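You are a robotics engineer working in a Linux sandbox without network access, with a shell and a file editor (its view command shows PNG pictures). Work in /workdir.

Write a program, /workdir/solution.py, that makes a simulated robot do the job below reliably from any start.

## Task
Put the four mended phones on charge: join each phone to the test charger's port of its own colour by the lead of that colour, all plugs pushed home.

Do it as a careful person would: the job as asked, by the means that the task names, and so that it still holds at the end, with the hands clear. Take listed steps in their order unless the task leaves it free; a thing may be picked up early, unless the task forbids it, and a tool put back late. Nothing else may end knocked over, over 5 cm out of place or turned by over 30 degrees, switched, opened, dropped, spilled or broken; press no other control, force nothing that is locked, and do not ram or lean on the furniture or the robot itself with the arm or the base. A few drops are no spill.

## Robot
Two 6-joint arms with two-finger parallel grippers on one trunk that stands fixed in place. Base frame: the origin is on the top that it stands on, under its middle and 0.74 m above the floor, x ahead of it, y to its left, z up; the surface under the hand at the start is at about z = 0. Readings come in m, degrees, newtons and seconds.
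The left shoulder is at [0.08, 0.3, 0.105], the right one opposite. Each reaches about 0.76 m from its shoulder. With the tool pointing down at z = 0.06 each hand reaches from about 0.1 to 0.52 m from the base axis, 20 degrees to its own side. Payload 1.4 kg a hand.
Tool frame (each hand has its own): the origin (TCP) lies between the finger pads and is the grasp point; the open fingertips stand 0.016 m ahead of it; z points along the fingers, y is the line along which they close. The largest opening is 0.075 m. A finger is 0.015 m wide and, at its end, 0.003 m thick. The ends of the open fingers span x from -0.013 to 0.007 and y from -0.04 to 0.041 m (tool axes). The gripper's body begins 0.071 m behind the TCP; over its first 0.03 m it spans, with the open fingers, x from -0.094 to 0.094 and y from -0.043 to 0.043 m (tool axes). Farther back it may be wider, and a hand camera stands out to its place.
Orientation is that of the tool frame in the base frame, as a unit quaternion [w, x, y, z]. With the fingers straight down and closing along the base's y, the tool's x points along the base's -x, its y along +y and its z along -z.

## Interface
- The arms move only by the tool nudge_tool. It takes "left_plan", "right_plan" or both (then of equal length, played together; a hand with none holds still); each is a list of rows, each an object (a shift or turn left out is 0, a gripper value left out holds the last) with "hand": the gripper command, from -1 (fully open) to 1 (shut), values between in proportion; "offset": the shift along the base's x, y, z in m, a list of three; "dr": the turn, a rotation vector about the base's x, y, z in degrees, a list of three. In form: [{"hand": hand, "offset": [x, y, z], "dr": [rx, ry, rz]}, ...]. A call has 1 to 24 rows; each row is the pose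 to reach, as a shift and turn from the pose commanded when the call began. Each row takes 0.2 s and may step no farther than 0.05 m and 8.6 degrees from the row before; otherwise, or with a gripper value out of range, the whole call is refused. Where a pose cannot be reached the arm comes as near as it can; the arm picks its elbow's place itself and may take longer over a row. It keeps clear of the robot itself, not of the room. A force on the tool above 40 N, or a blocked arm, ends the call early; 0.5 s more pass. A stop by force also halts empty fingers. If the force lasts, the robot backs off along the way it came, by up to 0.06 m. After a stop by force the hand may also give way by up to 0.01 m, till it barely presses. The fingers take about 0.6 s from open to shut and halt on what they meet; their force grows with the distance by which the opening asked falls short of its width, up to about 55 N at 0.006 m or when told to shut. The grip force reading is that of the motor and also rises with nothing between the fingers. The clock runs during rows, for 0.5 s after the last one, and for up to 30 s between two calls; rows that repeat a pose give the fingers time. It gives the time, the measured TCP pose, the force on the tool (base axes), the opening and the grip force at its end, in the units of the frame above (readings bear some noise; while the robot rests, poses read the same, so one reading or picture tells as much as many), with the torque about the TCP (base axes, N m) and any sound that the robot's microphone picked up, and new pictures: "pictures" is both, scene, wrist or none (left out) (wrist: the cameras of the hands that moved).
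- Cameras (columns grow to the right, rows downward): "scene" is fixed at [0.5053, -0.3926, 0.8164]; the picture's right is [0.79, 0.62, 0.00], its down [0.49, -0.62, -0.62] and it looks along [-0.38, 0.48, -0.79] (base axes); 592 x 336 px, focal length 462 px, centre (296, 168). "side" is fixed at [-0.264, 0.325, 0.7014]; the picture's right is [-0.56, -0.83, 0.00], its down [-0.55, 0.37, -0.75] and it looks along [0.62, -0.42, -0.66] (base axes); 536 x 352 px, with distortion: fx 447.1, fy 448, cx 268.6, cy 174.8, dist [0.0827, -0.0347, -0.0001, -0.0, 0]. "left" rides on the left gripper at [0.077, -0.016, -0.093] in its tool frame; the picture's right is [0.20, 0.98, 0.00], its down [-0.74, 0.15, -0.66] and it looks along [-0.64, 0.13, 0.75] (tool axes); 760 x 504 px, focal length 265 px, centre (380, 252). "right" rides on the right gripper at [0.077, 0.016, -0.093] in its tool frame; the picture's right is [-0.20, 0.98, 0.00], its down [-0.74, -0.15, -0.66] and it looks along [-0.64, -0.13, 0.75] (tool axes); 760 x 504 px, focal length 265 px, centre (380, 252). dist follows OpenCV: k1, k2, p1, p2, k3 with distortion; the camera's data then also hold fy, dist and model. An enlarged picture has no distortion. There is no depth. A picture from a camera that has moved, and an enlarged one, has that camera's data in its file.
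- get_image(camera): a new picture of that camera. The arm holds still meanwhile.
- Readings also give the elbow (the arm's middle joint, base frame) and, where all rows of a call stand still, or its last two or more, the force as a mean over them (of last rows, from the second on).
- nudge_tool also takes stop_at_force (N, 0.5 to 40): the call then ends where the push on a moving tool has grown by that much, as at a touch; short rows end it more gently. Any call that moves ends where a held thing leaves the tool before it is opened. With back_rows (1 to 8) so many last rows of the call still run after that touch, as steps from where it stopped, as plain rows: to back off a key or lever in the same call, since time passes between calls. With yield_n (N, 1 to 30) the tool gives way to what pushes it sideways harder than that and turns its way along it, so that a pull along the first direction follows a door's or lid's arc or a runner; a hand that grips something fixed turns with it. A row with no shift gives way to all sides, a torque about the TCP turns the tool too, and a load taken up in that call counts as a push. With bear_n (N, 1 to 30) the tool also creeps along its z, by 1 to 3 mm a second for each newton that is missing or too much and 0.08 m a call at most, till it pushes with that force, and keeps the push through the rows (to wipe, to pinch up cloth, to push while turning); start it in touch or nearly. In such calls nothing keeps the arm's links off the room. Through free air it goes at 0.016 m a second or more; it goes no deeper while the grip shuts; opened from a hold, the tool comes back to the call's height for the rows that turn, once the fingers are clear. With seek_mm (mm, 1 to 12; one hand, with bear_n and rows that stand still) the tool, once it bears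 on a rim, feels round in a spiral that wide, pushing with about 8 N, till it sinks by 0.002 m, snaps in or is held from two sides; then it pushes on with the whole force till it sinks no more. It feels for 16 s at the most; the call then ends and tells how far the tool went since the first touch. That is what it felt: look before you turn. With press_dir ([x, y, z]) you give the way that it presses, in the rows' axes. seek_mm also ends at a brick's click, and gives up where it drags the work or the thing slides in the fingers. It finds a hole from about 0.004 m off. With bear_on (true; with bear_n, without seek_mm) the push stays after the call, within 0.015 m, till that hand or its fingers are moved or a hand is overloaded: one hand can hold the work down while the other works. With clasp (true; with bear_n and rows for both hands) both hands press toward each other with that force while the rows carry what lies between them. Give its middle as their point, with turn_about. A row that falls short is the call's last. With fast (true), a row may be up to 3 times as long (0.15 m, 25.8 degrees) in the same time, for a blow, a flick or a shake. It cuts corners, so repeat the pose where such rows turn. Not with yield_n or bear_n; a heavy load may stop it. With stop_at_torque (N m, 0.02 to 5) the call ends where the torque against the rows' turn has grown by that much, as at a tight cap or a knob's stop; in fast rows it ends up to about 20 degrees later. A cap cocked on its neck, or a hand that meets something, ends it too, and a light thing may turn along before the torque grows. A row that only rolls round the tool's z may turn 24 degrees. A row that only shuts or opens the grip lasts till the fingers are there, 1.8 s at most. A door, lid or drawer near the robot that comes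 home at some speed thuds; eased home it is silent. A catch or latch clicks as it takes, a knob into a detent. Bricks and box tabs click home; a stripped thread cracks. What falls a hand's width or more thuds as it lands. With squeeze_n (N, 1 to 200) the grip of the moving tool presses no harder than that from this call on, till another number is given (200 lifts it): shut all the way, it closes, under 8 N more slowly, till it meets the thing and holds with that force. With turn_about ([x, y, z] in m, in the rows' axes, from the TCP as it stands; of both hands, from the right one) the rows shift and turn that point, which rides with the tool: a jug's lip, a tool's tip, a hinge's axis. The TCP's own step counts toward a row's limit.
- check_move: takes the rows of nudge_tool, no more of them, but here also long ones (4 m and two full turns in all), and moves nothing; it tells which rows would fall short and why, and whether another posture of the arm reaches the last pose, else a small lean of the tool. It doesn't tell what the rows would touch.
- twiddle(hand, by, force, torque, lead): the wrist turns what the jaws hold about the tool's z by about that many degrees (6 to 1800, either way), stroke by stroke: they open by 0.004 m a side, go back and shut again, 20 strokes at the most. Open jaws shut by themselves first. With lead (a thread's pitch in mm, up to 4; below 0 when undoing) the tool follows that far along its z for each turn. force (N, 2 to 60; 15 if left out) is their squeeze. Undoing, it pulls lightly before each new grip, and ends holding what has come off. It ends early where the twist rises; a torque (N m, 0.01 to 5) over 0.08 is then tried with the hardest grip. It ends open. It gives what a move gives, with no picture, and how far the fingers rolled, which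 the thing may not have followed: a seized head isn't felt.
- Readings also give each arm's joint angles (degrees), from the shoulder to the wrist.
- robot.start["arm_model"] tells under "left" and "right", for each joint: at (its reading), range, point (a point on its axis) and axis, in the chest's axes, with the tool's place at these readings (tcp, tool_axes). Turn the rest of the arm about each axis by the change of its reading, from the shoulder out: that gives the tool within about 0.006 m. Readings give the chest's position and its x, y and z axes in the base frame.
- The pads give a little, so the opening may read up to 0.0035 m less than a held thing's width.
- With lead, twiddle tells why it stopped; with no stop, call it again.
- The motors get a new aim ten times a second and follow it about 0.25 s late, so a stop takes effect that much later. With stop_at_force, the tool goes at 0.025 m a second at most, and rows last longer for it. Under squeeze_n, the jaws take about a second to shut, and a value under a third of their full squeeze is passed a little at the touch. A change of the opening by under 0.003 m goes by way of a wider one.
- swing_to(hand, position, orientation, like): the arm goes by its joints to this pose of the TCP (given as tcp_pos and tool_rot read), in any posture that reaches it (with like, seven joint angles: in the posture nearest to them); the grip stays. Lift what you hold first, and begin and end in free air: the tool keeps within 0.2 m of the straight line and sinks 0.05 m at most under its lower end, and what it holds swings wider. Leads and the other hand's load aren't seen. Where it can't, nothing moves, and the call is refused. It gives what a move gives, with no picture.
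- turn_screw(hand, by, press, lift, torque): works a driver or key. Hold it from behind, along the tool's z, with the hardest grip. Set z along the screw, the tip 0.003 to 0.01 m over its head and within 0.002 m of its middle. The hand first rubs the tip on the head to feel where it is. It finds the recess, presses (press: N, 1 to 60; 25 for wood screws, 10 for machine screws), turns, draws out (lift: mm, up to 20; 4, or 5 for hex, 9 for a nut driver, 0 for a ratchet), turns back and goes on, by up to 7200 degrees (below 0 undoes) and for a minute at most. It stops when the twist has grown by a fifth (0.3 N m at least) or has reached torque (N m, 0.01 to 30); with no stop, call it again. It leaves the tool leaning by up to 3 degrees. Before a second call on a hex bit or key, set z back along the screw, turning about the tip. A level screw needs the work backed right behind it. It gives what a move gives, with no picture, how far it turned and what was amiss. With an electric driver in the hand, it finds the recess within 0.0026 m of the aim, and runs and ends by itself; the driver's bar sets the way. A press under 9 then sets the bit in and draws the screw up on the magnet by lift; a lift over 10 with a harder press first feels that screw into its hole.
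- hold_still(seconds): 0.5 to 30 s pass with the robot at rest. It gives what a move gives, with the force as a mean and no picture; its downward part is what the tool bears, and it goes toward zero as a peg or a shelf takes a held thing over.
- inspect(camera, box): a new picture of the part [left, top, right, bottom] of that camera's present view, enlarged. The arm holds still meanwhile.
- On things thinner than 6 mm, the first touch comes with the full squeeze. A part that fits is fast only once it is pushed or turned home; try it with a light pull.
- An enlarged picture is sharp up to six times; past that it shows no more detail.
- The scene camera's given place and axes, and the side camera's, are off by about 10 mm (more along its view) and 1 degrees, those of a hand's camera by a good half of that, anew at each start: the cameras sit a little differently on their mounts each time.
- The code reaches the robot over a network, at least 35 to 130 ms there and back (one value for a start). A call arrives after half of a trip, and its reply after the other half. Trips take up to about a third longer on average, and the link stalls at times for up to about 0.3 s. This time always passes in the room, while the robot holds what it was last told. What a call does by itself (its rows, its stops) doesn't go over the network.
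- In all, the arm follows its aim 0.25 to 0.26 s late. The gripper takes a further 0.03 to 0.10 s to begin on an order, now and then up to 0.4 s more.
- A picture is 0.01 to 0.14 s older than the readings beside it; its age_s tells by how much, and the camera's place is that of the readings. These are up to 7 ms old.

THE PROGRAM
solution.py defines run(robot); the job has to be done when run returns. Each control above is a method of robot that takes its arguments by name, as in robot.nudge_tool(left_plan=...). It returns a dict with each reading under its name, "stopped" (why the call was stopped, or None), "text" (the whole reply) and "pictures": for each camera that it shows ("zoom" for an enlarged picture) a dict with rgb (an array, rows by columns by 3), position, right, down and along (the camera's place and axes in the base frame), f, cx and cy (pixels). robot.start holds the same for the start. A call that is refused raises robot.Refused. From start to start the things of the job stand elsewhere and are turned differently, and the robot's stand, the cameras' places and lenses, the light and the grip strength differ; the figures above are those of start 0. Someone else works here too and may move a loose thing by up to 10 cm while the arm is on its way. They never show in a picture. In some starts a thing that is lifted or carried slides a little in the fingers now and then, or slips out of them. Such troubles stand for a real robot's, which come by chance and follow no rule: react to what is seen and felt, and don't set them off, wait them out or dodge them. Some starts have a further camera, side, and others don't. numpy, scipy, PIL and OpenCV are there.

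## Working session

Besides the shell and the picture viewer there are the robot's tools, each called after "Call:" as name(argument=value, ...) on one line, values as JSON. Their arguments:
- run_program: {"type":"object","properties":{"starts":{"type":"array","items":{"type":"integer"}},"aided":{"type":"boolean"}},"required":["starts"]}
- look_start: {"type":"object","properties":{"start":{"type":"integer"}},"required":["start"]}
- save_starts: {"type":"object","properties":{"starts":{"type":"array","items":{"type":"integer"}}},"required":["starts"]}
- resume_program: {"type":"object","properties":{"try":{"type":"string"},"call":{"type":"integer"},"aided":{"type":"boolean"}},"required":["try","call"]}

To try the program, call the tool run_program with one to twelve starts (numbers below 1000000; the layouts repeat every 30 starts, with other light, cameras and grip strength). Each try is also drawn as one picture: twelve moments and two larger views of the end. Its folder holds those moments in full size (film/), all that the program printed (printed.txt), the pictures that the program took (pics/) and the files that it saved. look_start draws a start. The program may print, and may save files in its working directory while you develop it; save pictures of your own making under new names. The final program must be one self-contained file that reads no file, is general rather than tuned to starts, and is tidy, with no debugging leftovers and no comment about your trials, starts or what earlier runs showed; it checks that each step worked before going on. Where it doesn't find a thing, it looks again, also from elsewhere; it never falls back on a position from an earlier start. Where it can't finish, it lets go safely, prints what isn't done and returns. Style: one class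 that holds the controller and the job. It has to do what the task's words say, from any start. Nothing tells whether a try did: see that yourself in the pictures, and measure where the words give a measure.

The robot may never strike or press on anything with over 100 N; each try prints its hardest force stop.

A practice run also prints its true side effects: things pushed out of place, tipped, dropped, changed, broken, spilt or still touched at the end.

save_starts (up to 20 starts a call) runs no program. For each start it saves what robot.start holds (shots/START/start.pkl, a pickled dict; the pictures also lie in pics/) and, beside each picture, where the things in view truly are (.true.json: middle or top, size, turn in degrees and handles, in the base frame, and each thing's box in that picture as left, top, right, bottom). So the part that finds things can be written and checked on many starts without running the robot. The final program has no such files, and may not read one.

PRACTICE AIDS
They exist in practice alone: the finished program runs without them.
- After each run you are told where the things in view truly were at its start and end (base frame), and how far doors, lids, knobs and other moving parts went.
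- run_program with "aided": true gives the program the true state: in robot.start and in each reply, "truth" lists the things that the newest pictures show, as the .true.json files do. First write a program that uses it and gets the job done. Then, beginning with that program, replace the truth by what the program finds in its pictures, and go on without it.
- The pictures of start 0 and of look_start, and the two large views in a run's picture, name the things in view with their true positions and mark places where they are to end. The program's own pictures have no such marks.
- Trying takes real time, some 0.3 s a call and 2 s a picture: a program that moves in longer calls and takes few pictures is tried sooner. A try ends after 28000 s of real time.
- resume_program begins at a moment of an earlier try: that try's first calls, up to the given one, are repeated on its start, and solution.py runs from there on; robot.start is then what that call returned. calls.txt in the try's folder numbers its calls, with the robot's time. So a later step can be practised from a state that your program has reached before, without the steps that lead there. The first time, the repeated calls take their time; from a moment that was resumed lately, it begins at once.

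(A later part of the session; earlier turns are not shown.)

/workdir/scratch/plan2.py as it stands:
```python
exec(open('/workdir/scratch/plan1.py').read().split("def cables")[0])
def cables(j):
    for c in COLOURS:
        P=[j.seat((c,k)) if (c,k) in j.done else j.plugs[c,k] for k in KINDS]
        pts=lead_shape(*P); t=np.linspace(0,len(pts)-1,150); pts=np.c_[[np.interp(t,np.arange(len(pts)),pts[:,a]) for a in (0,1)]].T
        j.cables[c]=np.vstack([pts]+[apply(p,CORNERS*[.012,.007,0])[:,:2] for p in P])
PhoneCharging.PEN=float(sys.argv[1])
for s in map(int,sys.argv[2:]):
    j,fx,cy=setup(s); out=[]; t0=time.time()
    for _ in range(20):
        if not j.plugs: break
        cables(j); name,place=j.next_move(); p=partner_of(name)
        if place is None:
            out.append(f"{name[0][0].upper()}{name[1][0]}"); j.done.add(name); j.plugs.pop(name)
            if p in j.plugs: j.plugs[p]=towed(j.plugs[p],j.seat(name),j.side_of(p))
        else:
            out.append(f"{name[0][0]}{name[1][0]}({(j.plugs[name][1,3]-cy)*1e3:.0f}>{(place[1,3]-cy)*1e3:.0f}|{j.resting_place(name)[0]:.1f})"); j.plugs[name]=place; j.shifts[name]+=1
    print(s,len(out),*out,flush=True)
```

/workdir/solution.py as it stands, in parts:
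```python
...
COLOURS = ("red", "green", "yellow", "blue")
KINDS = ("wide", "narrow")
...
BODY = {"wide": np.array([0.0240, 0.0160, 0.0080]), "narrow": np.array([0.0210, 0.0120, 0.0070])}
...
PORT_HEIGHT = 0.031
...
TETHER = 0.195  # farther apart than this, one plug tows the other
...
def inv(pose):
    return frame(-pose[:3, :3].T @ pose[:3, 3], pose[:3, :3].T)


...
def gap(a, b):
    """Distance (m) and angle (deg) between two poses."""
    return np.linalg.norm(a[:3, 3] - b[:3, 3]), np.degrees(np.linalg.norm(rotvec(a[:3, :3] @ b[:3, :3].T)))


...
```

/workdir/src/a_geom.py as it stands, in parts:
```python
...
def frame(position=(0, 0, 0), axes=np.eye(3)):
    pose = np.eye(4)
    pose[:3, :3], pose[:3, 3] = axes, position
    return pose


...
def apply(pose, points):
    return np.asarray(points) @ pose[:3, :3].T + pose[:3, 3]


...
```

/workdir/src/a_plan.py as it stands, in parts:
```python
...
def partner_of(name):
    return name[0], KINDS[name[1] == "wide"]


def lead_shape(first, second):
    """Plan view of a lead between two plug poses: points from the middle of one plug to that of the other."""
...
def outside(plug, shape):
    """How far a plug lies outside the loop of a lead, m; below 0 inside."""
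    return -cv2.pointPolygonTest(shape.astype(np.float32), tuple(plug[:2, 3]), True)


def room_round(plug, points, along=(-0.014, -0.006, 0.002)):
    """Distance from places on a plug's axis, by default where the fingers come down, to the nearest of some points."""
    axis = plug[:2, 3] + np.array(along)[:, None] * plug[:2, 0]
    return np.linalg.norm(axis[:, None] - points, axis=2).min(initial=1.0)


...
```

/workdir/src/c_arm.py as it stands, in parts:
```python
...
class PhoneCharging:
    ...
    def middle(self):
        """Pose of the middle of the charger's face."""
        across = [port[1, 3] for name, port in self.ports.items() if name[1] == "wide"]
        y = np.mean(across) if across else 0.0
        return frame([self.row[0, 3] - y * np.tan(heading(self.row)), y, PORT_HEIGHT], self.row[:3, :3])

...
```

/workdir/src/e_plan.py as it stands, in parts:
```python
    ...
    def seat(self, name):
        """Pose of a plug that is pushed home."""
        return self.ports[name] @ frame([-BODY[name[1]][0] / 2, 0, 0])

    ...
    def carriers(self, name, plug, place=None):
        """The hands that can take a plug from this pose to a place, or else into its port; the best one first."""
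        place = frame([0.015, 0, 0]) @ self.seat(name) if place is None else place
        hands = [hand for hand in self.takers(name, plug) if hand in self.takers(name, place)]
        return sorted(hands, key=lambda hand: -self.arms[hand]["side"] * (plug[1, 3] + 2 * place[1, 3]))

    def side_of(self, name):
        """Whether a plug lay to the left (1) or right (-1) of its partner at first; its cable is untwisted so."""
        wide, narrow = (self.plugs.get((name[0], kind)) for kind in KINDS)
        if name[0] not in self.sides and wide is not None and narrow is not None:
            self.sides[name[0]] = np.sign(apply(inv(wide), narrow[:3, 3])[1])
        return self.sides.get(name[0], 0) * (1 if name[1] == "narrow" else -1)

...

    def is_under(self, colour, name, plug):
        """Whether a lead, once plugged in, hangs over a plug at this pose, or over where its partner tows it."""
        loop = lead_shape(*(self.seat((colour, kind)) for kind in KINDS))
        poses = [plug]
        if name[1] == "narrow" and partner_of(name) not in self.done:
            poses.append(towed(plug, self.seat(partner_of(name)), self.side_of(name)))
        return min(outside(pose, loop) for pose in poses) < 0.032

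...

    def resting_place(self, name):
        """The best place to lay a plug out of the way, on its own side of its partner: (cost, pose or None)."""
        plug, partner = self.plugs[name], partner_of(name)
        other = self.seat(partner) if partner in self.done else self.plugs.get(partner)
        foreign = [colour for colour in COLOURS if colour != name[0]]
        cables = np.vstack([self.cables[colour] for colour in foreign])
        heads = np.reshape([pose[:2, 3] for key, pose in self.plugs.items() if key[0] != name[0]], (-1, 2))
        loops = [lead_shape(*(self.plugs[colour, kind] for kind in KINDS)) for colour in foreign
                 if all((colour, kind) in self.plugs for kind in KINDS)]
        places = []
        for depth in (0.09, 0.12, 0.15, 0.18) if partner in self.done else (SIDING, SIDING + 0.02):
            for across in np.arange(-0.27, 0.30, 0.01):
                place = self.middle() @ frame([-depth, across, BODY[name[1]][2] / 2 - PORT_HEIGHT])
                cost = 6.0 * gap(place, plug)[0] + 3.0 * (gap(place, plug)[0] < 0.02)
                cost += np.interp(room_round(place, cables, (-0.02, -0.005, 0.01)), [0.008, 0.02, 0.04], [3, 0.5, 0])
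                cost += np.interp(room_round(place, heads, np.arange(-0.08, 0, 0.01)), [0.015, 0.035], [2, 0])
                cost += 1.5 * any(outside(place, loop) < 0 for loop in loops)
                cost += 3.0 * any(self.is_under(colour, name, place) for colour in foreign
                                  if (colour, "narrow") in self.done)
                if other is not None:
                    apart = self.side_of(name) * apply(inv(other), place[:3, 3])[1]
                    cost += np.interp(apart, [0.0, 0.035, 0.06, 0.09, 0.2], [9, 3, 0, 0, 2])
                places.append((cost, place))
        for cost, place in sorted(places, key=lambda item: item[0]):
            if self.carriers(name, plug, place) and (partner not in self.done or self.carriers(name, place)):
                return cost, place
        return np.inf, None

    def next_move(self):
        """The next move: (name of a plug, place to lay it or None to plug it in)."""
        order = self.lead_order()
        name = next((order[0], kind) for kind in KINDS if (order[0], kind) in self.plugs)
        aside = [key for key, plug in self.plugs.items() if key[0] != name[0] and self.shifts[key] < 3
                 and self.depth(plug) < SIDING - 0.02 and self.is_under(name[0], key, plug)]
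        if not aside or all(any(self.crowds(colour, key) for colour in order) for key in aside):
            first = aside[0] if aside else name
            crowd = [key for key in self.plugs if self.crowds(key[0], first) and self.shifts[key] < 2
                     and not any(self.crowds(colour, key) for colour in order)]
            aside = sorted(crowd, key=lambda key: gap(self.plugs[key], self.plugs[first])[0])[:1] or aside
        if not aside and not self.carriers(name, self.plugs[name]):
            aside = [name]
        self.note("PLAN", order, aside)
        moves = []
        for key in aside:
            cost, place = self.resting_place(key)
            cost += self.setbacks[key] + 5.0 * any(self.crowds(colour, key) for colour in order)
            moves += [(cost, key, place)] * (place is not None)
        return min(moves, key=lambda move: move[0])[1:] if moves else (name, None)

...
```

```bash
cd /workdir; python3 - <<'EOF'
p='/workdir/src/e_plan.py'; s=open(p).read()
a=s.index("    def resting_place("); b=s.index("    def next_move(")
s=s[:a]+'''    def clutter(self, name, places, aside):
        """For each place, how much the other leads speak against laying a plug there; those aside are yet to move."""
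        others = [colour for colour in COLOURS if colour != name[0]]
        cables = np.vstack([self.cables[colour] for colour in others])
        heads = {key: plug for key, plug in self.plugs.items() if key[0] != name[0]}
        lanes = [[self.row[0, 3] - SIDING, plug[1, 3]] for key, plug in heads.items() if key in aside]
        points = np.reshape([plug[:2, 3] for plug in heads.values()] + lanes, (-1, 2))
        loops = [lead_shape(*(heads[colour, kind] for kind in KINDS)) for colour in others
                 if all((colour, kind) in heads for kind in KINDS)]
        spans = [self.span(colour) for colour in others if (colour, "narrow") in self.done]
        return np.array([
            np.interp(room_round(place, cables, (-0.02, -0.005, 0.01)), [0.008, 0.02, 0.04], [1.5, 0.4, 0])
            + np.interp(room_round(place, points, np.arange(-0.08, 0.01, 0.01)), [0.015, 0.045], [2.5, 0])
            + 1.0 * any(outside(place, loop) < 0 for loop in loops)
            + 3.0 * any(outside(place, span) < 0.03 for span in spans) for place in places])

    def resting_place(self, name, aside):
        """The best place to lay a plug out of the way, on its own side of its partner: (cost, pose or None)."""
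        plug, partner, side = self.plugs[name], partner_of(name), self.side_of(name)
        other = self.seat(partner) if partner in self.done else self.plugs.get(partner)
        across, choices = np.arange(-0.30, 0.33, 0.01), []
        for depth in (0.09, 0.12, 0.15, 0.18) if partner in self.done else (SIDING, SIDING + 0.02):
            places = [self.middle() @ frame([-depth, y, BODY[name[1]][2] / 2 - PORT_HEIGHT]) for y in across]
            costs = self.clutter(name, places, aside)
            y = np.array([place[1, 3] for place in places])
            if partner in aside:
                costs += np.interp(y - side * 0.06, y, costs + 15 * np.abs(y - other[1, 3]), 9, 9)
            for cost, place in zip(costs + 15 * np.abs(y - plug[1, 3]), places):
                cost += 5.0 * abs(depth - self.depth(plug)) + 3.0 * (gap(place, plug)[0] < 0.02)
                if other is not None:
                    cost += np.interp(side * apply(inv(other), place[:3, 3])[1], [0.0, 0.03, 0.055], [6, 2, 0])
                    cost += 30 * max(0.0, gap(place, other)[0] - TETHER)
                choices.append((cost, place))
        for cost, place in sorted(choices, key=lambda choice: choice[0]):
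            if self.carriers(name, plug, place) and (partner not in self.done or self.carriers(name, place)):
                return cost, place
        return np.inf, None

'''+s[b:]
s=s.replace("self.resting_place(key)","self.resting_place(key, aside)")
s=s.replace('''    def is_under(self''','''    def span(self, colour):
        """Plan view of a lead once it is plugged in."""
        return lead_shape(*(self.seat((colour, kind)) for kind in KINDS))

    def is_under(self''')
s=s.replace('''        loop = lead_shape(*(self.seat((colour, kind)) for kind in KINDS))
        poses = [plug]''','''        poses = [plug]''').replace("min(outside(pose, loop) for pose in poses)","min(outside(pose, self.span(colour)) for pose in poses)")
open(p,'w').write(s)
p='/workdir/scratch/plan2.py'; s=open(p).read(); s=s.replace("|{j.resting_place(name)[0]:.1f}","|{j.clutter(name,[place],[])[0]:.1f}"); open(p,'w').write(s)
EOF
python3 scratch/plan2.py 5 $(seq 0 14) > scratch/pl_a.txt & python3 scratch/plan2.py 5 $(seq 16 29) > scratch/pl_b.txt; wait; cat scratch/pl_a.txt scratch/pl_b.txt
```

```text
0 11 yn(74>110|0.0) rw(141>150|0.2) rn(204>210|0.0) Gw Gn Bw Bn Yw Yn Rw Rn
1 11 yw(28>30|0.4) yn(89>90|0.0) rw(209>140|0.0) Gw Gn Bw Bn Yw Yn Rw Rn
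2 11 yw(31>30|0.0) yn(96>100|0.0) rw(174>160|0.0) Gw Gn Bw Bn Yw Yn Rw Rn
3 11 rw(171>170|0.0) yn(122>120|0.0) yw(29>0|0.0) Gw Gn Bw Bn Yw Yn Rw Rn
4 10 yw(69>70|0.0) yn(136>130|0.3) Gw Gn Yw Yn Rw Rn Bw Bn
5 12 yn(125>90|0.0) rw(134>140|0.0) rn(206>210|0.0) yw(64>30|0.0) Gw Gn Bw Bn Yw Yn Rw Rn
6 10 yn(161>160|0.8) yw(90>90|1.3) Gw Gn Bw Bn Yw Yn Rw Rn
7 10 yn(182>160|0.4) yw(112>100|0.0) Gw Gn Bw Bn Yw Yn Rw Rn
8 10 yn(76>70|0.0) Rw Rn yw(6>10|0.0) Gw Gn Yw Yn Bw Bn
9 13 rw(181>190|0.0) yw(75>80|0.0) yn(144>140|0.0) bw(-65>30|0.3) Gw bn(-132>-130|0.0) Gn Yw Yn Rw Rn Bw Bn
10 10 yn(60>60|0.0) Rw Rn yw(-10>10|0.7) Gw Gn Bw Bn Yw Yn
11 11 yn(117>110|0.0) yw(46>50|0.0) rw(205>160|0.0) Gw Gn Bw Bn Yw Yn Rw Rn
12 10 bw(-173>-170|0.0) gn(-89>-120|0.0) Yw Yn Rw Rn Gw Gn Bw Bn
13 10 yn(163>150|1.4) yw(91>80|0.1) Gw Gn Bw Bn Yw Yn Rw Rn
14 9 gn(-77>-80|0.0) Yw Yn Rw Rn Gw Gn Bw Bn
16 11 gw(-13>-20|0.0) gn(-77>-80|0.0) Yw yn(175>140|0.0) Yn Rw Rn Gw Gn Bw Bn
17 11 yw(48>50|0.0) yn(107>110|0.1) rw(157>160|0.0) Gw Gn Bw Bn Yw Yn Rw Rn
18 9 yn(66>70|0.0) Rw Rn Gw Gn Yw Yn Bw Bn
19 12 rw(154>160|0.0) rn(216>220|0.0) yn(118>110|0.0) yw(50>50|0.0) Gw Gn Bw Bn Yw Yn Rw Rn
20 11 bw(-194>-190|0.0) gn(-9>0|1.3) Yw gw(63>60|0.0) Yn Rw Rn Gw Gn Bw Bn
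21 11 rw(191>190|0.0) yn(99>120|0.0) yw(32>60|0.3) Gw Gn Bw Bn Yw Yn Rw Rn
22 12 yn(99>100|0.0) yw(32>30|0.0) rw(146>150|0.0) rn(211>210|0.0) Gw Gn Bw Bn Yw Yn Rw Rn
23 9 yn(62>60|0.0) Rw Rn Gw Gn Bw Bn Yw Yn
24 10 yn(79>70|0.0) Rw Rn yw(11>10|0.0) Gw Gn Bw Bn Yw Yn
25 12 rn(210>220|0.0) rw(138>160|0.0) yn(115>110|0.0) yw(43>50|0.1) Gw Gn Bw Bn Yw Yn Rw Rn
26 10 gn(-88>-80|0.2) gw(-21>-20|0.3) Yw Yn Rw Rn Gw Gn Bw Bn
27 13 gw(-40>-40|0.0) gn(-118>-100|0.3) bw(-178>-70|1.6) Yw Yn Rw Rn Gw bn(-237>-240|0.0) bn(-240>-250|0.0) Gn Bw Bn
28 11 yw(66>60|0.0) rw(215>210|0.0) yn(124>120|0.0) Gw Gn Bw Bn Yw Yn Rw Rn
29 9 yn(70>70|0.0) Rw Rn Gw Gn Bw Bn Yw Yn
```

Call:
run_program(starts=[0,1,2,6,8,9,12,16,18,20,23,27], aided=true)

```text
start 0: the program ran to its end; ended at 482 s after 239 calls; force stops 0; side effects: none; picture: runs/024_start0/film.png
truly, at the start (base frame, m): green lead middle [0.271, -0.092, 0.002]; wide green plug middle [0.36, -0.061, 0.004], turned -93.0 degrees; narrow green plug middle [0.356, -0.133, 0.004], turned -93.0 degrees; red lead middle [0.219, 0.275, 0.002]; wide red plug middle [0.277, 0.201, 0.004], turned -119.0 degrees; narrow red plug middle [0.312, 0.264, 0.004], turned -119.0 degrees; blue lead middle [0.177, -0.024, 0.003]; wide blue plug middle [0.271, -0.019, 0.004], turned -110.0 degrees; narrow blue plug middle [0.248, -0.085, 0.004], turned -109.0 degrees; yellow lead middle [0.194, 0.145, 0.002]; wide yellow plug middle [0.252, 0.071, 0.004], turned -120.0 degrees; narrow yellow plug middle [0.287, 0.134, 0.004], turned -120.0 degrees; green phone middle [0.459, 0.275, 0.031], turned -90.0 degrees; large camera middle [0.365, -0.309, 0.016], turned -86.0 degrees; logic board middle [0.365, -0.365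, 0.015], turned -86.0 degrees; red phone middle [0.459, 0.187, 0.031], turned -90.0 degrees
truly, at the end (base frame, m): green lead middle [0.325, 0.174, 0.024]; wide green plug middle [0.373, 0.078, 0.031], turned -90.0 degrees; narrow green plug middle [0.373, 0.275, 0.031], turned -90.0 degrees; red lead middle [0.125, 0.258, 0.002]; wide red plug middle [0.189, 0.204, 0.004], turned -99.0 degrees; narrow red plug middle [0.226, 0.264, 0.004], turned -104.0 degrees; blue lead middle [0.267, 0.102, 0.016]; wide blue plug middle [0.252, 0.189, 0.004], turned -10.0 degrees; narrow blue plug middle [0.311, 0.184, 0.008], turned -19.0 degrees; yellow lead middle [0.117, 0.099, 0.002]; wide yellow plug middle [0.216, 0.079, 0.004], turned -86.0 degrees; narrow yellow plug middle [0.188, 0.155, 0.004], turned -77.0 degrees; large camera middle [0.365, -0.309, 0.016], turned -86.0 degrees; logic board middle [0.365, -0.365, 0.015], turned -86.0 degrees; small camera middle [0.289, -0.309, 0.016], turned -90.0 degrees; selfie camera middle [0.299, -0.365, 0.015], turned -85.0 degrees
done 2

start 1: the program ran to its end; ended at 406 s after 209 calls; force stops 0; side effects: none; picture: runs/024_start1/film.png
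truly, at the start (base frame, m): green lead middle [0.302, 0.003, 0.002]; wide green plug middle [0.393, -0.022, 0.004], turned -127.0 degrees; narrow green plug middle [0.348, -0.079, 0.004], turned -128.0 degrees; red lead middle [0.282, 0.2, 0.002]; wide red plug middle [0.375, 0.219, 0.004], turned -55.0 degrees; narrow red plug middle [0.333, 0.278, 0.004], turned -55.0 degrees; blue lead middle [0.313, -0.277, 0.002]; wide blue plug middle [0.374, -0.204, 0.004], turned -62.0 degrees; narrow blue plug middle [0.407, -0.268, 0.004], turned -62.0 degrees; yellow lead middle [0.279, 0.104, 0.002]; wide yellow plug middle [0.344, 0.038, 0.004], turned -115.0 degrees; narrow yellow plug middle [0.372, 0.099, 0.004], turned -114.0 degrees; large camera middle [0.415, -0.359, 0.016], turned -86.0 degrees; small camera middle [0.339, -0.359, 0.016], turned -90.0 degrees; green phone middle [0.509, 0.225, 0.031], turned -90.0 degrees; logic board middle [0.415, -0.415, 0.015], turned -86.0 degrees
truly, at the end (base frame, m): green lead middle [0.36, 0.128, 0.024]; wide green plug middle [0.423, 0.028, 0.031], turned -90.0 degrees; narrow green plug middle [0.423, 0.225, 0.031], turned -90.0 degrees; red lead middle [0.169, 0.226, 0.002]; wide red plug middle [0.238, 0.168, 0.004], turned -99.0 degrees; narrow red plug middle [0.27, 0.254, 0.004], turned -91.0 degrees; blue lead middle [0.325, -0.088, 0.01]; wide blue plug middle [0.423, -0.044, 0.031], turned -90.0 degrees; narrow blue plug middle [0.38, -0.186, 0.004], turned -131.0 degrees; yellow lead middle [0.194, 0.065, 0.002]; wide yellow plug middle [0.297, 0.063, 0.004], turned -74.0 degrees; narrow yellow plug middle [0.248, 0.142, 0.004], turned -60.0 degrees; small camera middle [0.339, -0.359, 0.016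], turned -90.0 degrees; large camera middle [0.415, -0.359, 0.016], turned -86.0 degrees; selfie camera middle [0.349, -0.415, 0.015], turned -85.0 degrees; camera bezel middle [0.257, -0.359, 0.015], turned -90.0 degrees
done 3

start 2: the program ran to its end; ended at 532 s after 262 calls; force stops 0; side effects: none; picture: runs/024_start2/film.png
truly, at the start (base frame, m): green lead middle [0.324, -0.101, 0.007]; wide green plug middle [0.394, -0.041, 0.004], turned -71.0 degrees; narrow green plug middle [0.417, -0.109, 0.004], turned -71.0 degrees; red lead middle [0.286, 0.2, 0.004]; wide red plug middle [0.377, 0.184, 0.005], turned -77.0 degrees; narrow red plug middle [0.363, 0.256, 0.004], turned -76.0 degrees; blue lead middle [0.231, -0.11, 0.002]; wide blue plug middle [0.311, -0.06, 0.004], turned -81.0 degrees; narrow blue plug middle [0.323, -0.131, 0.004], turned -81.0 degrees; yellow lead middle [0.265, 0.12, 0.004]; wide yellow plug middle [0.322, 0.041, 0.004], turned -124.0 degrees; narrow yellow plug middle [0.355, 0.106, 0.004], turned -120.0 degrees; large camera middle [0.415, -0.359, 0.016], turned -86.0 degrees; small camera middle [0.339, -0.359, 0.016], turned -90.0 degrees; green phone middle [0.509, 0.225, 0.031], turned -90.0 degrees; logic board middle [0.415, -0.415, 0.015], turned -86.0 degrees
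truly, at the end (base frame, m): green lead middle [0.362, 0.13, 0.024]; wide green plug middle [0.423, 0.028, 0.031], turned -90.0 degrees; narrow green plug middle [0.423, 0.225, 0.031], turned -90.0 degrees; red lead middle [0.364, -0.112, 0.027]; wide red plug middle [0.355, -0.031, 0.011], turned 5.0 degrees; narrow red plug middle [0.311, -0.041, 0.007], turned 26.0 degrees; blue lead middle [0.339, -0.081, 0.013]; wide blue plug middle [0.422, -0.044, 0.029], turned -91.0 degrees; narrow blue plug middle [0.423, -0.117, 0.031], turned -90.0 degrees; yellow lead middle [0.369, -0.104, 0.022]; wide yellow plug middle [0.423, -0.008, 0.03], turned -90.0 degrees; narrow yellow plug middle [0.423, -0.203, 0.031], turned -96.0 degrees; small camera middle [0.339, -0.359, 0.016], turned -90.0 degrees; large camera middle [0.415, -0.359, 0.016], turned -86.0 degrees; selfie camera middle [0.349, -0.415, 0.015], turned -85.0 degrees; camera bezel middle [0.257, -0.359, 0.015], turned -90.0 degrees
done 6

start 6: the program ran to its end; ended at 575 s after 310 calls; force stops 0; side effects: none; picture: runs/024_start6/film.png
truly, at the start (base frame, m): green lead middle [0.252, 0.029, 0.002]; wide green plug middle [0.337, 0.079, 0.004], turned -90.0 degrees; narrow green plug middle [0.337, 0.007, 0.004], turned -90.0 degrees; red lead middle [0.179, 0.084, 0.002]; wide red plug middle [0.273, 0.077, 0.004], turned -72.0 degrees; narrow red plug middle [0.25, 0.145, 0.004], turned -72.0 degrees; blue lead middle [0.317, -0.245, 0.002]; wide blue plug middle [0.375, -0.171, 0.004], turned -61.0 degrees; narrow blue plug middle [0.41, -0.234, 0.004], turned -61.0 degrees; yellow lead middle [0.329, 0.141, 0.002]; wide yellow plug middle [0.414, 0.1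, 0.004], turned -94.0 degrees; narrow yellow plug middle [0.419, 0.171, 0.004], turned -94.0 degrees; large camera middle [0.415, -0.359, 0.016], turned -86.0 degrees; small camera middle [0.339, -0.359, 0.016], turned -90.0 degrees; green phone middle [0.509, 0.225, 0.031], turned -90.0 degrees; logic board middle [0.415, -0.415, 0.015], turned -86.0 degrees
truly, at the end (base frame, m): green lead middle [0.364, 0.126, 0.025]; wide green plug middle [0.423, 0.028, 0.031], turned -90.0 degrees; narrow green plug middle [0.423, 0.224, 0.031], turned -90.0 degrees; red lead middle [0.337, 0.099, 0.022]; wide red plug middle [0.423, 0.064, 0.031], turned -90.0 degrees; narrow red plug middle [0.423, 0.137, 0.031], turned -90.0 degrees; blue lead middle [0.379, 0.078, 0.018]; wide blue plug middle [0.421, -0.039, 0.031], turned -108.0 degrees; narrow blue plug middle [0.273, 0.124, 0.004], turned 105.0 degrees; yellow lead middle [0.374, -0.112, 0.018]; wide yellow plug middle [0.422, -0.006, 0.031], turned -98.0 degrees; narrow yellow plug middle [0.423, -0.205, 0.031], turned -90.0 degrees; large camera middle [0.415, -0.359, 0.016], turned -86.0 degrees; small camera middle [0.339, -0.359, 0.016], turned -90.0 degrees; logic board middle [0.415, -0.415, 0.015], turned -86.0 degrees; selfie camera middle [0.349, -0.415, 0.015], turned -85.0 degrees
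done 7

start 8: the program ran to its end; ended at 584 s after 307 calls; force stops 0; side effects: none; picture: runs/024_start8/film.png
truly, at the start (base frame, m): green lead middle [0.28, -0.05, 0.002]; wide green plug middle [0.371, -0.028, 0.004], turned -99.0 degrees; narrow green plug middle [0.36, -0.099, 0.004], turned -99.0 degrees; red lead middle [0.225, 0.254, 0.002]; wide red plug middle [0.288, 0.184, 0.004], turned -115.0 degrees; narrow red plug middle [0.318, 0.249, 0.004], turned -115.0 degrees; blue lead middle [0.188, -0.17, 0.002]; wide blue plug middle [0.265, -0.115, 0.004], turned -77.0 degrees; narrow blue plug middle [0.281, -0.185, 0.004], turned -77.0 degrees; yellow lead middle [0.298, 0.036, 0.002]; wide yellow plug middle [0.39, 0.016, 0.004], turned -80.0 degrees; narrow yellow plug middle [0.377, 0.086, 0.004], turned -80.0 degrees; large camera middle [0.415, -0.359, 0.016], turned -86.0 degrees; small camera middle [0.339, -0.359, 0.016], turned -90.0 degrees; green phone middle [0.509, 0.225, 0.031], turned -90.0 degrees; logic board middle [0.415, -0.415, 0.015], turned -86.0 degrees
truly, at the end (base frame, m): green lead middle [0.357, 0.132, 0.019]; wide green plug middle [0.423, 0.028, 0.031], turned -90.0 degrees; narrow green plug middle [0.423, 0.225, 0.031], turned -90.0 degrees; red lead middle [0.352, 0.128, 0.02]; wide red plug middle [0.423, 0.064, 0.031], turned -90.0 degrees; narrow red plug middle [0.423, 0.137, 0.031], turned -90.0 degrees; blue lead middle [0.337, -0.081, 0.019]; wide blue plug middle [0.423, -0.044, 0.031], turned -90.0 degrees; narrow blue plug middle [0.423, -0.117, 0.031], turned -90.0 degrees; yellow lead middle [0.369, -0.121, 0.017]; wide yellow plug middle [0.423, -0.008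, 0.031], turned -90.0 degrees; narrow yellow plug middle [0.423, -0.205, 0.031], turned -90.0 degrees; small camera middle [0.339, -0.359, 0.016], turned -90.0 degrees; large camera middle [0.415, -0.359, 0.016], turned -86.0 degrees; selfie camera middle [0.349, -0.415, 0.015], turned -85.0 degrees; logic board middle [0.415, -0.415, 0.015], turned -86.0 degrees
done 8

start 9: the program ran to its end; ended at 558 s after 287 calls; force stops 0; side effects: none; picture: runs/024_start9/film.png
truly, at the start (base frame, m): green lead middle [0.241, -0.023, 0.002]; wide green plug middle [0.334, -0.03, 0.004], turned -117.0 degrees; narrow green plug middle [0.302, -0.094, 0.004], turned -117.0 degrees; red lead middle [0.258, 0.261, 0.002]; wide red plug middle [0.321, 0.191, 0.004], turned -115.0 degrees; narrow red plug middle [0.351, 0.256, 0.004], turned -115.0 degrees; blue lead middle [0.321, -0.113, 0.002]; wide blue plug middle [0.402, -0.055, 0.004], turned -110.0 degrees; narrow blue plug middle [0.378, -0.122, 0.004], turned -110.0 degrees; yellow lead middle [0.303, 0.144, 0.002]; wide yellow plug middle [0.376, 0.085, 0.004], turned -106.0 degrees; narrow yellow plug middle [0.396, 0.154, 0.004], turned -106.0 degrees; large camera middle [0.415, -0.359, 0.016], turned -86.0 degrees; small camera middle [0.339, -0.359, 0.016], turned -90.0 degrees; green phone middle [0.509, 0.225, 0.031], turned -90.0 degrees; logic board middle [0.415, -0.415, 0.015], turned -86.0 degrees
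truly, at the end (base frame, m): green lead middle [0.361, 0.135, 0.02]; wide green plug middle [0.423, 0.028, 0.031], turned -90.0 degrees; narrow green plug middle [0.423, 0.225, 0.031], turned -90.0 degrees; red lead middle [0.338, 0.102, 0.019]; wide red plug middle [0.423, 0.064, 0.031], turned -90.0 degrees; narrow red plug middle [0.423, 0.137, 0.031], turned -90.0 degrees; blue lead middle [0.365, -0.126, 0.023]; wide blue plug middle [0.423, -0.044, 0.031], turned -90.0 degrees; narrow blue plug middle [0.423, -0.117, 0.031], turned -90.0 degrees; yellow lead middle [0.364, -0.12, 0.019]; wide yellow plug middle [0.423, -0.008, 0.031], turned -90.0 degrees; narrow yellow plug middle [0.423, -0.205, 0.031], turned -90.0 degrees; small camera middle [0.339, -0.359, 0.016], turned -90.0 degrees; large camera middle [0.415, -0.359, 0.016], turned -86.0 degrees; selfie camera middle [0.349, -0.415, 0.015], turned -85.0 degrees; camera bezel middle [0.257, -0.359, 0.015], turned -90.0 degrees
done 8

start 12: the program ran to its end; ended at 535 s after 276 calls; force stops 0; side effects: none; picture: runs/024_start12/film.png
truly, at the start (base frame, m): green lead middle [0.197, -0.03, 0.002]; wide green plug middle [0.262, 0.037, 0.004], turned -67.0 degrees; narrow green plug middle [0.291, -0.029, 0.004], turned -67.0 degrees; red lead middle [0.201, 0.282, 0.002]; wide red plug middle [0.274, 0.222, 0.004], turned -106.0 degrees; narrow red plug middle [0.294, 0.291, 0.004], turned -106.0 degrees; blue lead middle [0.192, -0.164, 0.002]; wide blue plug middle [0.272, -0.113, 0.004], turned -80.0 degrees; narrow blue plug middle [0.284, -0.184, 0.004], turned -80.0 degrees; yellow lead middle [0.256, 0.095, 0.002]; wide yellow plug middle [0.332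, 0.032, 0.004], turned -101.0 degrees; narrow yellow plug middle [0.345, 0.103, 0.004], turned -101.0 degrees; green phone middle [0.459, 0.275, 0.031], turned -90.0 degrees; large camera middle [0.365, -0.309, 0.016], turned -86.0 degrees; logic board middle [0.365, -0.365, 0.015], turned -86.0 degrees; red phone middle [0.459, 0.187, 0.031], turned -90.0 degrees
truly, at the end (base frame, m): green lead middle [0.307, 0.182, 0.025]; wide green plug middle [0.373, 0.078, 0.031], turned -90.0 degrees; narrow green plug middle [0.373, 0.275, 0.031], turned -90.0 degrees; red lead middle [0.289, 0.153, 0.016]; wide red plug middle [0.373, 0.114, 0.031], turned -90.0 degrees; narrow red plug middle [0.373, 0.187, 0.031], turned -90.0 degrees; blue lead middle [0.287, -0.032, 0.022]; wide blue plug middle [0.373, 0.006, 0.031], turned -90.0 degrees; narrow blue plug middle [0.373, -0.067, 0.031], turned -90.0 degrees; yellow lead middle [0.322, -0.052, 0.022]; wide yellow plug middle [0.373, 0.042, 0.031], turned -90.0 degrees; narrow yellow plug middle [0.373, -0.154, 0.031], turned -91.0 degrees; large camera middle [0.365, -0.309, 0.016], turned -86.0 degrees; green phone middle [0.459, 0.275, 0.031], turned -90.0 degrees; logic board middle [0.365, -0.365, 0.015], turned -86.0 degrees; small camera middle [0.289, -0.309, 0.016], turned -90.0 degrees
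done 8

start 16: the program ran to its end; ended at 505 s after 274 calls; force stops 0; side effects: none; picture: runs/024_start16/film.png
truly, at the start (base frame, m): green lead middle [0.292, -0.075, 0.002]; wide green plug middle [0.352, -0.003, 0.004], turned -62.0 degrees; narrow green plug middle [0.386, -0.067, 0.004], turned -62.0 degrees; red lead middle [0.232, 0.232, 0.002]; wide red plug middle [0.319, 0.196, 0.004], turned -90.0 degrees; narrow red plug middle [0.319, 0.268, 0.004], turned -90.0 degrees; blue lead middle [0.193, -0.144, 0.002]; wide blue plug middle [0.287, -0.136, 0.004], turned -108.0 degrees; narrow blue plug middle [0.265, -0.204, 0.004], turned -108.0 degrees; yellow lead middle [0.305, 0.156, 0.002]; wide yellow plug middle [0.386, 0.117, 0.004], turned -99.0 degrees; narrow yellow plug middle [0.397, 0.188, 0.004], turned -99.0 degrees; large camera middle [0.415, -0.359, 0.016], turned -86.0 degrees; small camera middle [0.339, -0.359, 0.016], turned -90.0 degrees; green phone middle [0.509, 0.225, 0.031], turned -90.0 degrees; logic board middle [0.415, -0.415, 0.015], turned -86.0 degrees
truly, at the end (base frame, m): green lead middle [0.361, 0.139, 0.024]; wide green plug middle [0.423, 0.028, 0.031], turned -90.0 degrees; narrow green plug middle [0.423, 0.225, 0.031], turned -90.0 degrees; red lead middle [0.339, 0.102, 0.016]; wide red plug middle [0.423, 0.064, 0.031], turned -90.0 degrees; narrow red plug middle [0.423, 0.137, 0.031], turned -90.0 degrees; blue lead middle [0.338, -0.075, 0.017]; wide blue plug middle [0.423, -0.044, 0.031], turned -90.0 degrees; narrow blue plug middle [0.423, -0.117, 0.031], turned -90.0 degrees; yellow lead middle [0.362, -0.109, 0.022]; wide yellow plug middle [0.423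, -0.008, 0.031], turned -90.0 degrees; narrow yellow plug middle [0.423, -0.205, 0.031], turned -90.0 degrees; small camera middle [0.339, -0.359, 0.016], turned -90.0 degrees; large camera middle [0.415, -0.359, 0.016], turned -86.0 degrees; selfie camera middle [0.349, -0.415, 0.015], turned -85.0 degrees; parts rest middle [0.327, -0.415, 0.007], turned -90.0 degrees
done 8

start 18: the program ran to its end; ended at 649 s after 337 calls; force stops 0; side effects: none; picture: runs/024_start18/film.png
truly, at the start (base frame, m): green lead middle [0.275, -0.045, 0.002]; wide green plug middle [0.367, -0.024, 0.004], turned -100.0 degrees; narrow green plug middle [0.354, -0.095, 0.004], turned -100.0 degrees; red lead middle [0.302, 0.268, 0.002]; wide red plug middle [0.359, 0.193, 0.004], turned -120.0 degrees; narrow red plug middle [0.395, 0.256, 0.004], turned -120.0 degrees; blue lead middle [0.203, -0.189, 0.002]; wide blue plug middle [0.279, -0.134, 0.004], turned -77.0 degrees; narrow blue plug middle [0.295, -0.205, 0.004], turned -77.0 degrees; yellow lead middle [0.23, 0.063, 0.002]; wide yellow plug middle [0.305, 0.006, 0.004], turned -105.0 degrees; narrow yellow plug middle [0.323, 0.076, 0.004], turned -105.0 degrees; large camera middle [0.415, -0.359, 0.016], turned -86.0 degrees; small camera middle [0.339, -0.359, 0.016], turned -90.0 degrees; green phone middle [0.509, 0.225, 0.031], turned -90.0 degrees; logic board middle [0.415, -0.415, 0.015], turned -86.0 degrees
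truly, at the end (base frame, m): green lead middle [0.359, 0.129, 0.023]; wide green plug middle [0.423, 0.028, 0.031], turned -90.0 degrees; narrow green plug middle [0.423, 0.225, 0.031], turned -90.0 degrees; red lead middle [0.338, 0.101, 0.02]; wide red plug middle [0.423, 0.064, 0.031], turned -90.0 degrees; narrow red plug middle [0.423, 0.137, 0.031], turned -90.0 degrees; blue lead middle [0.337, -0.081, 0.019]; wide blue plug middle [0.423, -0.044, 0.031], turned -90.0 degrees; narrow blue plug middle [0.423, -0.117, 0.031], turned -90.0 degrees; yellow lead middle [0.362, -0.117, 0.021]; wide yellow plug middle [0.423, -0.008, 0.031], turned -90.0 degrees; narrow yellow plug middle [0.423, -0.205, 0.031], turned -90.0 degrees; small camera middle [0.339, -0.359, 0.016], turned -90.0 degrees; large camera middle [0.415, -0.359, 0.016], turned -86.0 degrees; selfie camera middle [0.349, -0.415, 0.015], turned -85.0 degrees; logic board middle [0.415, -0.415, 0.015], turned -86.0 degrees
done 8

start 20: the program ran to its end; ended at 707 s after 371 calls; force stops 2, the hardest at 40 N; side effects: none; picture: runs/024_start20/film.png
truly, at the start (base frame, m): green lead middle [0.322, 0.036, 0.002]; wide green plug middle [0.409, 0.073, 0.004], turned -90.0 degrees; narrow green plug middle [0.409, 0.001, 0.004], turned -90.0 degrees; red lead middle [0.318, 0.142, 0.002]; wide red plug middle [0.411, 0.155, 0.004], turned -60.0 degrees; narrow red plug middle [0.375, 0.217, 0.004], turned -60.0 degrees; blue lead middle [0.274, -0.225, 0.002]; wide blue plug middle [0.359, -0.184, 0.004], turned -86.0 degrees; narrow blue plug middle [0.363, -0.255, 0.004], turned -86.0 degrees; yellow lead middle [0.22, 0.013, 0.003]; wide yellow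 plug middle [0.299, -0.038, 0.004], turned -101.0 degrees; narrow yellow plug middle [0.311, 0.029, 0.004], turned -102.0 degrees; large camera middle [0.415, -0.359, 0.016], turned -86.0 degrees; small camera middle [0.339, -0.359, 0.016], turned -90.0 degrees; green phone middle [0.509, 0.225, 0.031], turned -90.0 degrees; logic board middle [0.415, -0.415, 0.015], turned -86.0 degrees
truly, at the end (base frame, m): green lead middle [0.357, 0.128, 0.026]; wide green plug middle [0.423, 0.028, 0.031], turned -90.0 degrees; narrow green plug middle [0.423, 0.225, 0.031], turned -90.0 degrees; red lead middle [0.339, 0.102, 0.017]; wide red plug middle [0.423, 0.064, 0.031], turned -90.0 degrees; narrow red plug middle [0.423, 0.137, 0.031], turned -90.0 degrees; blue lead middle [0.337, -0.079, 0.02]; wide blue plug middle [0.423, -0.044, 0.031], turned -90.0 degrees; narrow blue plug middle [0.423, -0.117, 0.031], turned -90.0 degrees; yellow lead middle [0.361, -0.109, 0.023]; wide yellow plug middle [0.423, -0.009, 0.03], turned -88.0 degrees; narrow yellow plug middle [0.423, -0.205, 0.031], turned -90.0 degrees; large camera middle [0.415, -0.359, 0.016], turned -86.0 degrees; small camera middle [0.339, -0.359, 0.016], turned -90.0 degrees; selfie camera middle [0.349, -0.415, 0.015], turned -85.0 degrees; logic board middle [0.415, -0.415, 0.015], turned -86.0 degrees
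done 8

start 23: the program ran to its end; ended at 646 s after 342 calls; force stops 0; side effects: none; picture: runs/024_start23/film.png
truly, at the start (base frame, m): green lead middle [0.312, -0.042, 0.002]; wide green plug middle [0.405, -0.008, 0.004], turned -101.0 degrees; narrow green plug middle [0.391, -0.079, 0.004], turned -101.0 degrees; red lead middle [0.32, 0.166, 0.002]; wide red plug middle [0.415, 0.163, 0.004], turned -69.0 degrees; narrow red plug middle [0.388, 0.23, 0.004], turned -69.0 degrees; blue lead middle [0.249, -0.214, 0.002]; wide blue plug middle [0.32, -0.152, 0.004], turned -71.0 degrees; narrow blue plug middle [0.343, -0.22, 0.004], turned -71.0 degrees; yellow lead middle [0.254, 0.027, 0.002]; wide yellow plug middle [0.344, 0.001, 0.004], turned -83.0 degrees; narrow yellow plug middle [0.336, 0.072, 0.004], turned -83.0 degrees; large camera middle [0.415, -0.359, 0.016], turned -86.0 degrees; small camera middle [0.339, -0.359, 0.016], turned -90.0 degrees; green phone middle [0.509, 0.225, 0.031], turned -90.0 degrees; logic board middle [0.415, -0.415, 0.015], turned -86.0 degrees
truly, at the end (base frame, m): green lead middle [0.363, 0.126, 0.024]; wide green plug middle [0.423, 0.028, 0.031], turned -90.0 degrees; narrow green plug middle [0.423, 0.225, 0.031], turned -90.0 degrees; red lead middle [0.337, 0.099, 0.022]; wide red plug middle [0.423, 0.064, 0.031], turned -90.0 degrees; narrow red plug middle [0.423, 0.137, 0.031], turned -90.0 degrees; blue lead middle [0.338, -0.081, 0.016]; wide blue plug middle [0.423, -0.044, 0.031], turned -90.0 degrees; narrow blue plug middle [0.423, -0.117, 0.031], turned -90.0 degrees; yellow lead middle [0.369, -0.121, 0.023]; wide yellow plug middle [0.423, -0.008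, 0.031], turned -90.0 degrees; narrow yellow plug middle [0.423, -0.205, 0.031], turned -90.0 degrees; small camera middle [0.339, -0.359, 0.016], turned -90.0 degrees; large camera middle [0.415, -0.359, 0.016], turned -86.0 degrees; selfie camera middle [0.349, -0.415, 0.015], turned -85.0 degrees; camera bezel middle [0.257, -0.359, 0.015], turned -90.0 degrees
done 8

start 27: the program ran to its end; ended at 853 s after 403 calls; force stops 0; side effects: none; picture: runs/024_start27/film.png
truly, at the start (base frame, m): green lead middle [0.251, -0.093, 0.004]; wide green plug middle [0.328, -0.03, 0.004], turned -68.0 degrees; narrow green plug middle [0.34, -0.108, 0.004], turned -75.0 degrees; red lead middle [0.246, 0.115, 0.004]; wide red plug middle [0.332, 0.078, 0.004], turned -90.0 degrees; narrow red plug middle [0.332, 0.15, 0.004], turned -90.0 degrees; blue lead middle [0.293, -0.147, 0.002]; wide blue plug middle [0.386, -0.168, 0.004], turned -125.0 degrees; narrow blue plug middle [0.343, -0.227, 0.004], turned -124.0 degrees; yellow lead middle [0.265, 0.064, 0.002]; wide yellow plug middle [0.357, 0.043, 0.004], turned -80.0 degrees; narrow yellow plug middle [0.345, 0.114, 0.004], turned -80.0 degrees; large camera middle [0.415, -0.359, 0.016], turned -86.0 degrees; small camera middle [0.339, -0.359, 0.016], turned -90.0 degrees; green phone middle [0.509, 0.225, 0.031], turned -90.0 degrees; logic board middle [0.415, -0.415, 0.015], turned -86.0 degrees
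truly, at the end (base frame, m): green lead middle [0.357, 0.133, 0.03]; wide green plug middle [0.423, 0.028, 0.031], turned -90.0 degrees; narrow green plug middle [0.423, 0.225, 0.031], turned -90.0 degrees; red lead middle [0.347, 0.075, 0.015]; wide red plug middle [0.423, 0.064, 0.031], turned -90.0 degrees; narrow red plug middle [0.423, 0.137, 0.031], turned -90.0 degrees; blue lead middle [0.338, -0.074, 0.017]; wide blue plug middle [0.423, -0.044, 0.031], turned -90.0 degrees; narrow blue plug middle [0.423, -0.117, 0.031], turned -90.0 degrees; yellow lead middle [0.379, 0.019, 0.024]; wide yellow plug middle [0.42, -0.003, 0.03], turned -108.0 degrees; narrow yellow plug middle [0.35, -0.089, 0.004], turned -23.0 degrees; small camera middle [0.339, -0.359, 0.016], turned -90.0 degrees; large camera middle [0.415, -0.359, 0.016], turned -86.0 degrees; selfie camera middle [0.349, -0.415, 0.015], turned -85.0 degrees; logic board middle [0.415, -0.415, 0.015], turned -86.0 degrees
done 7
```

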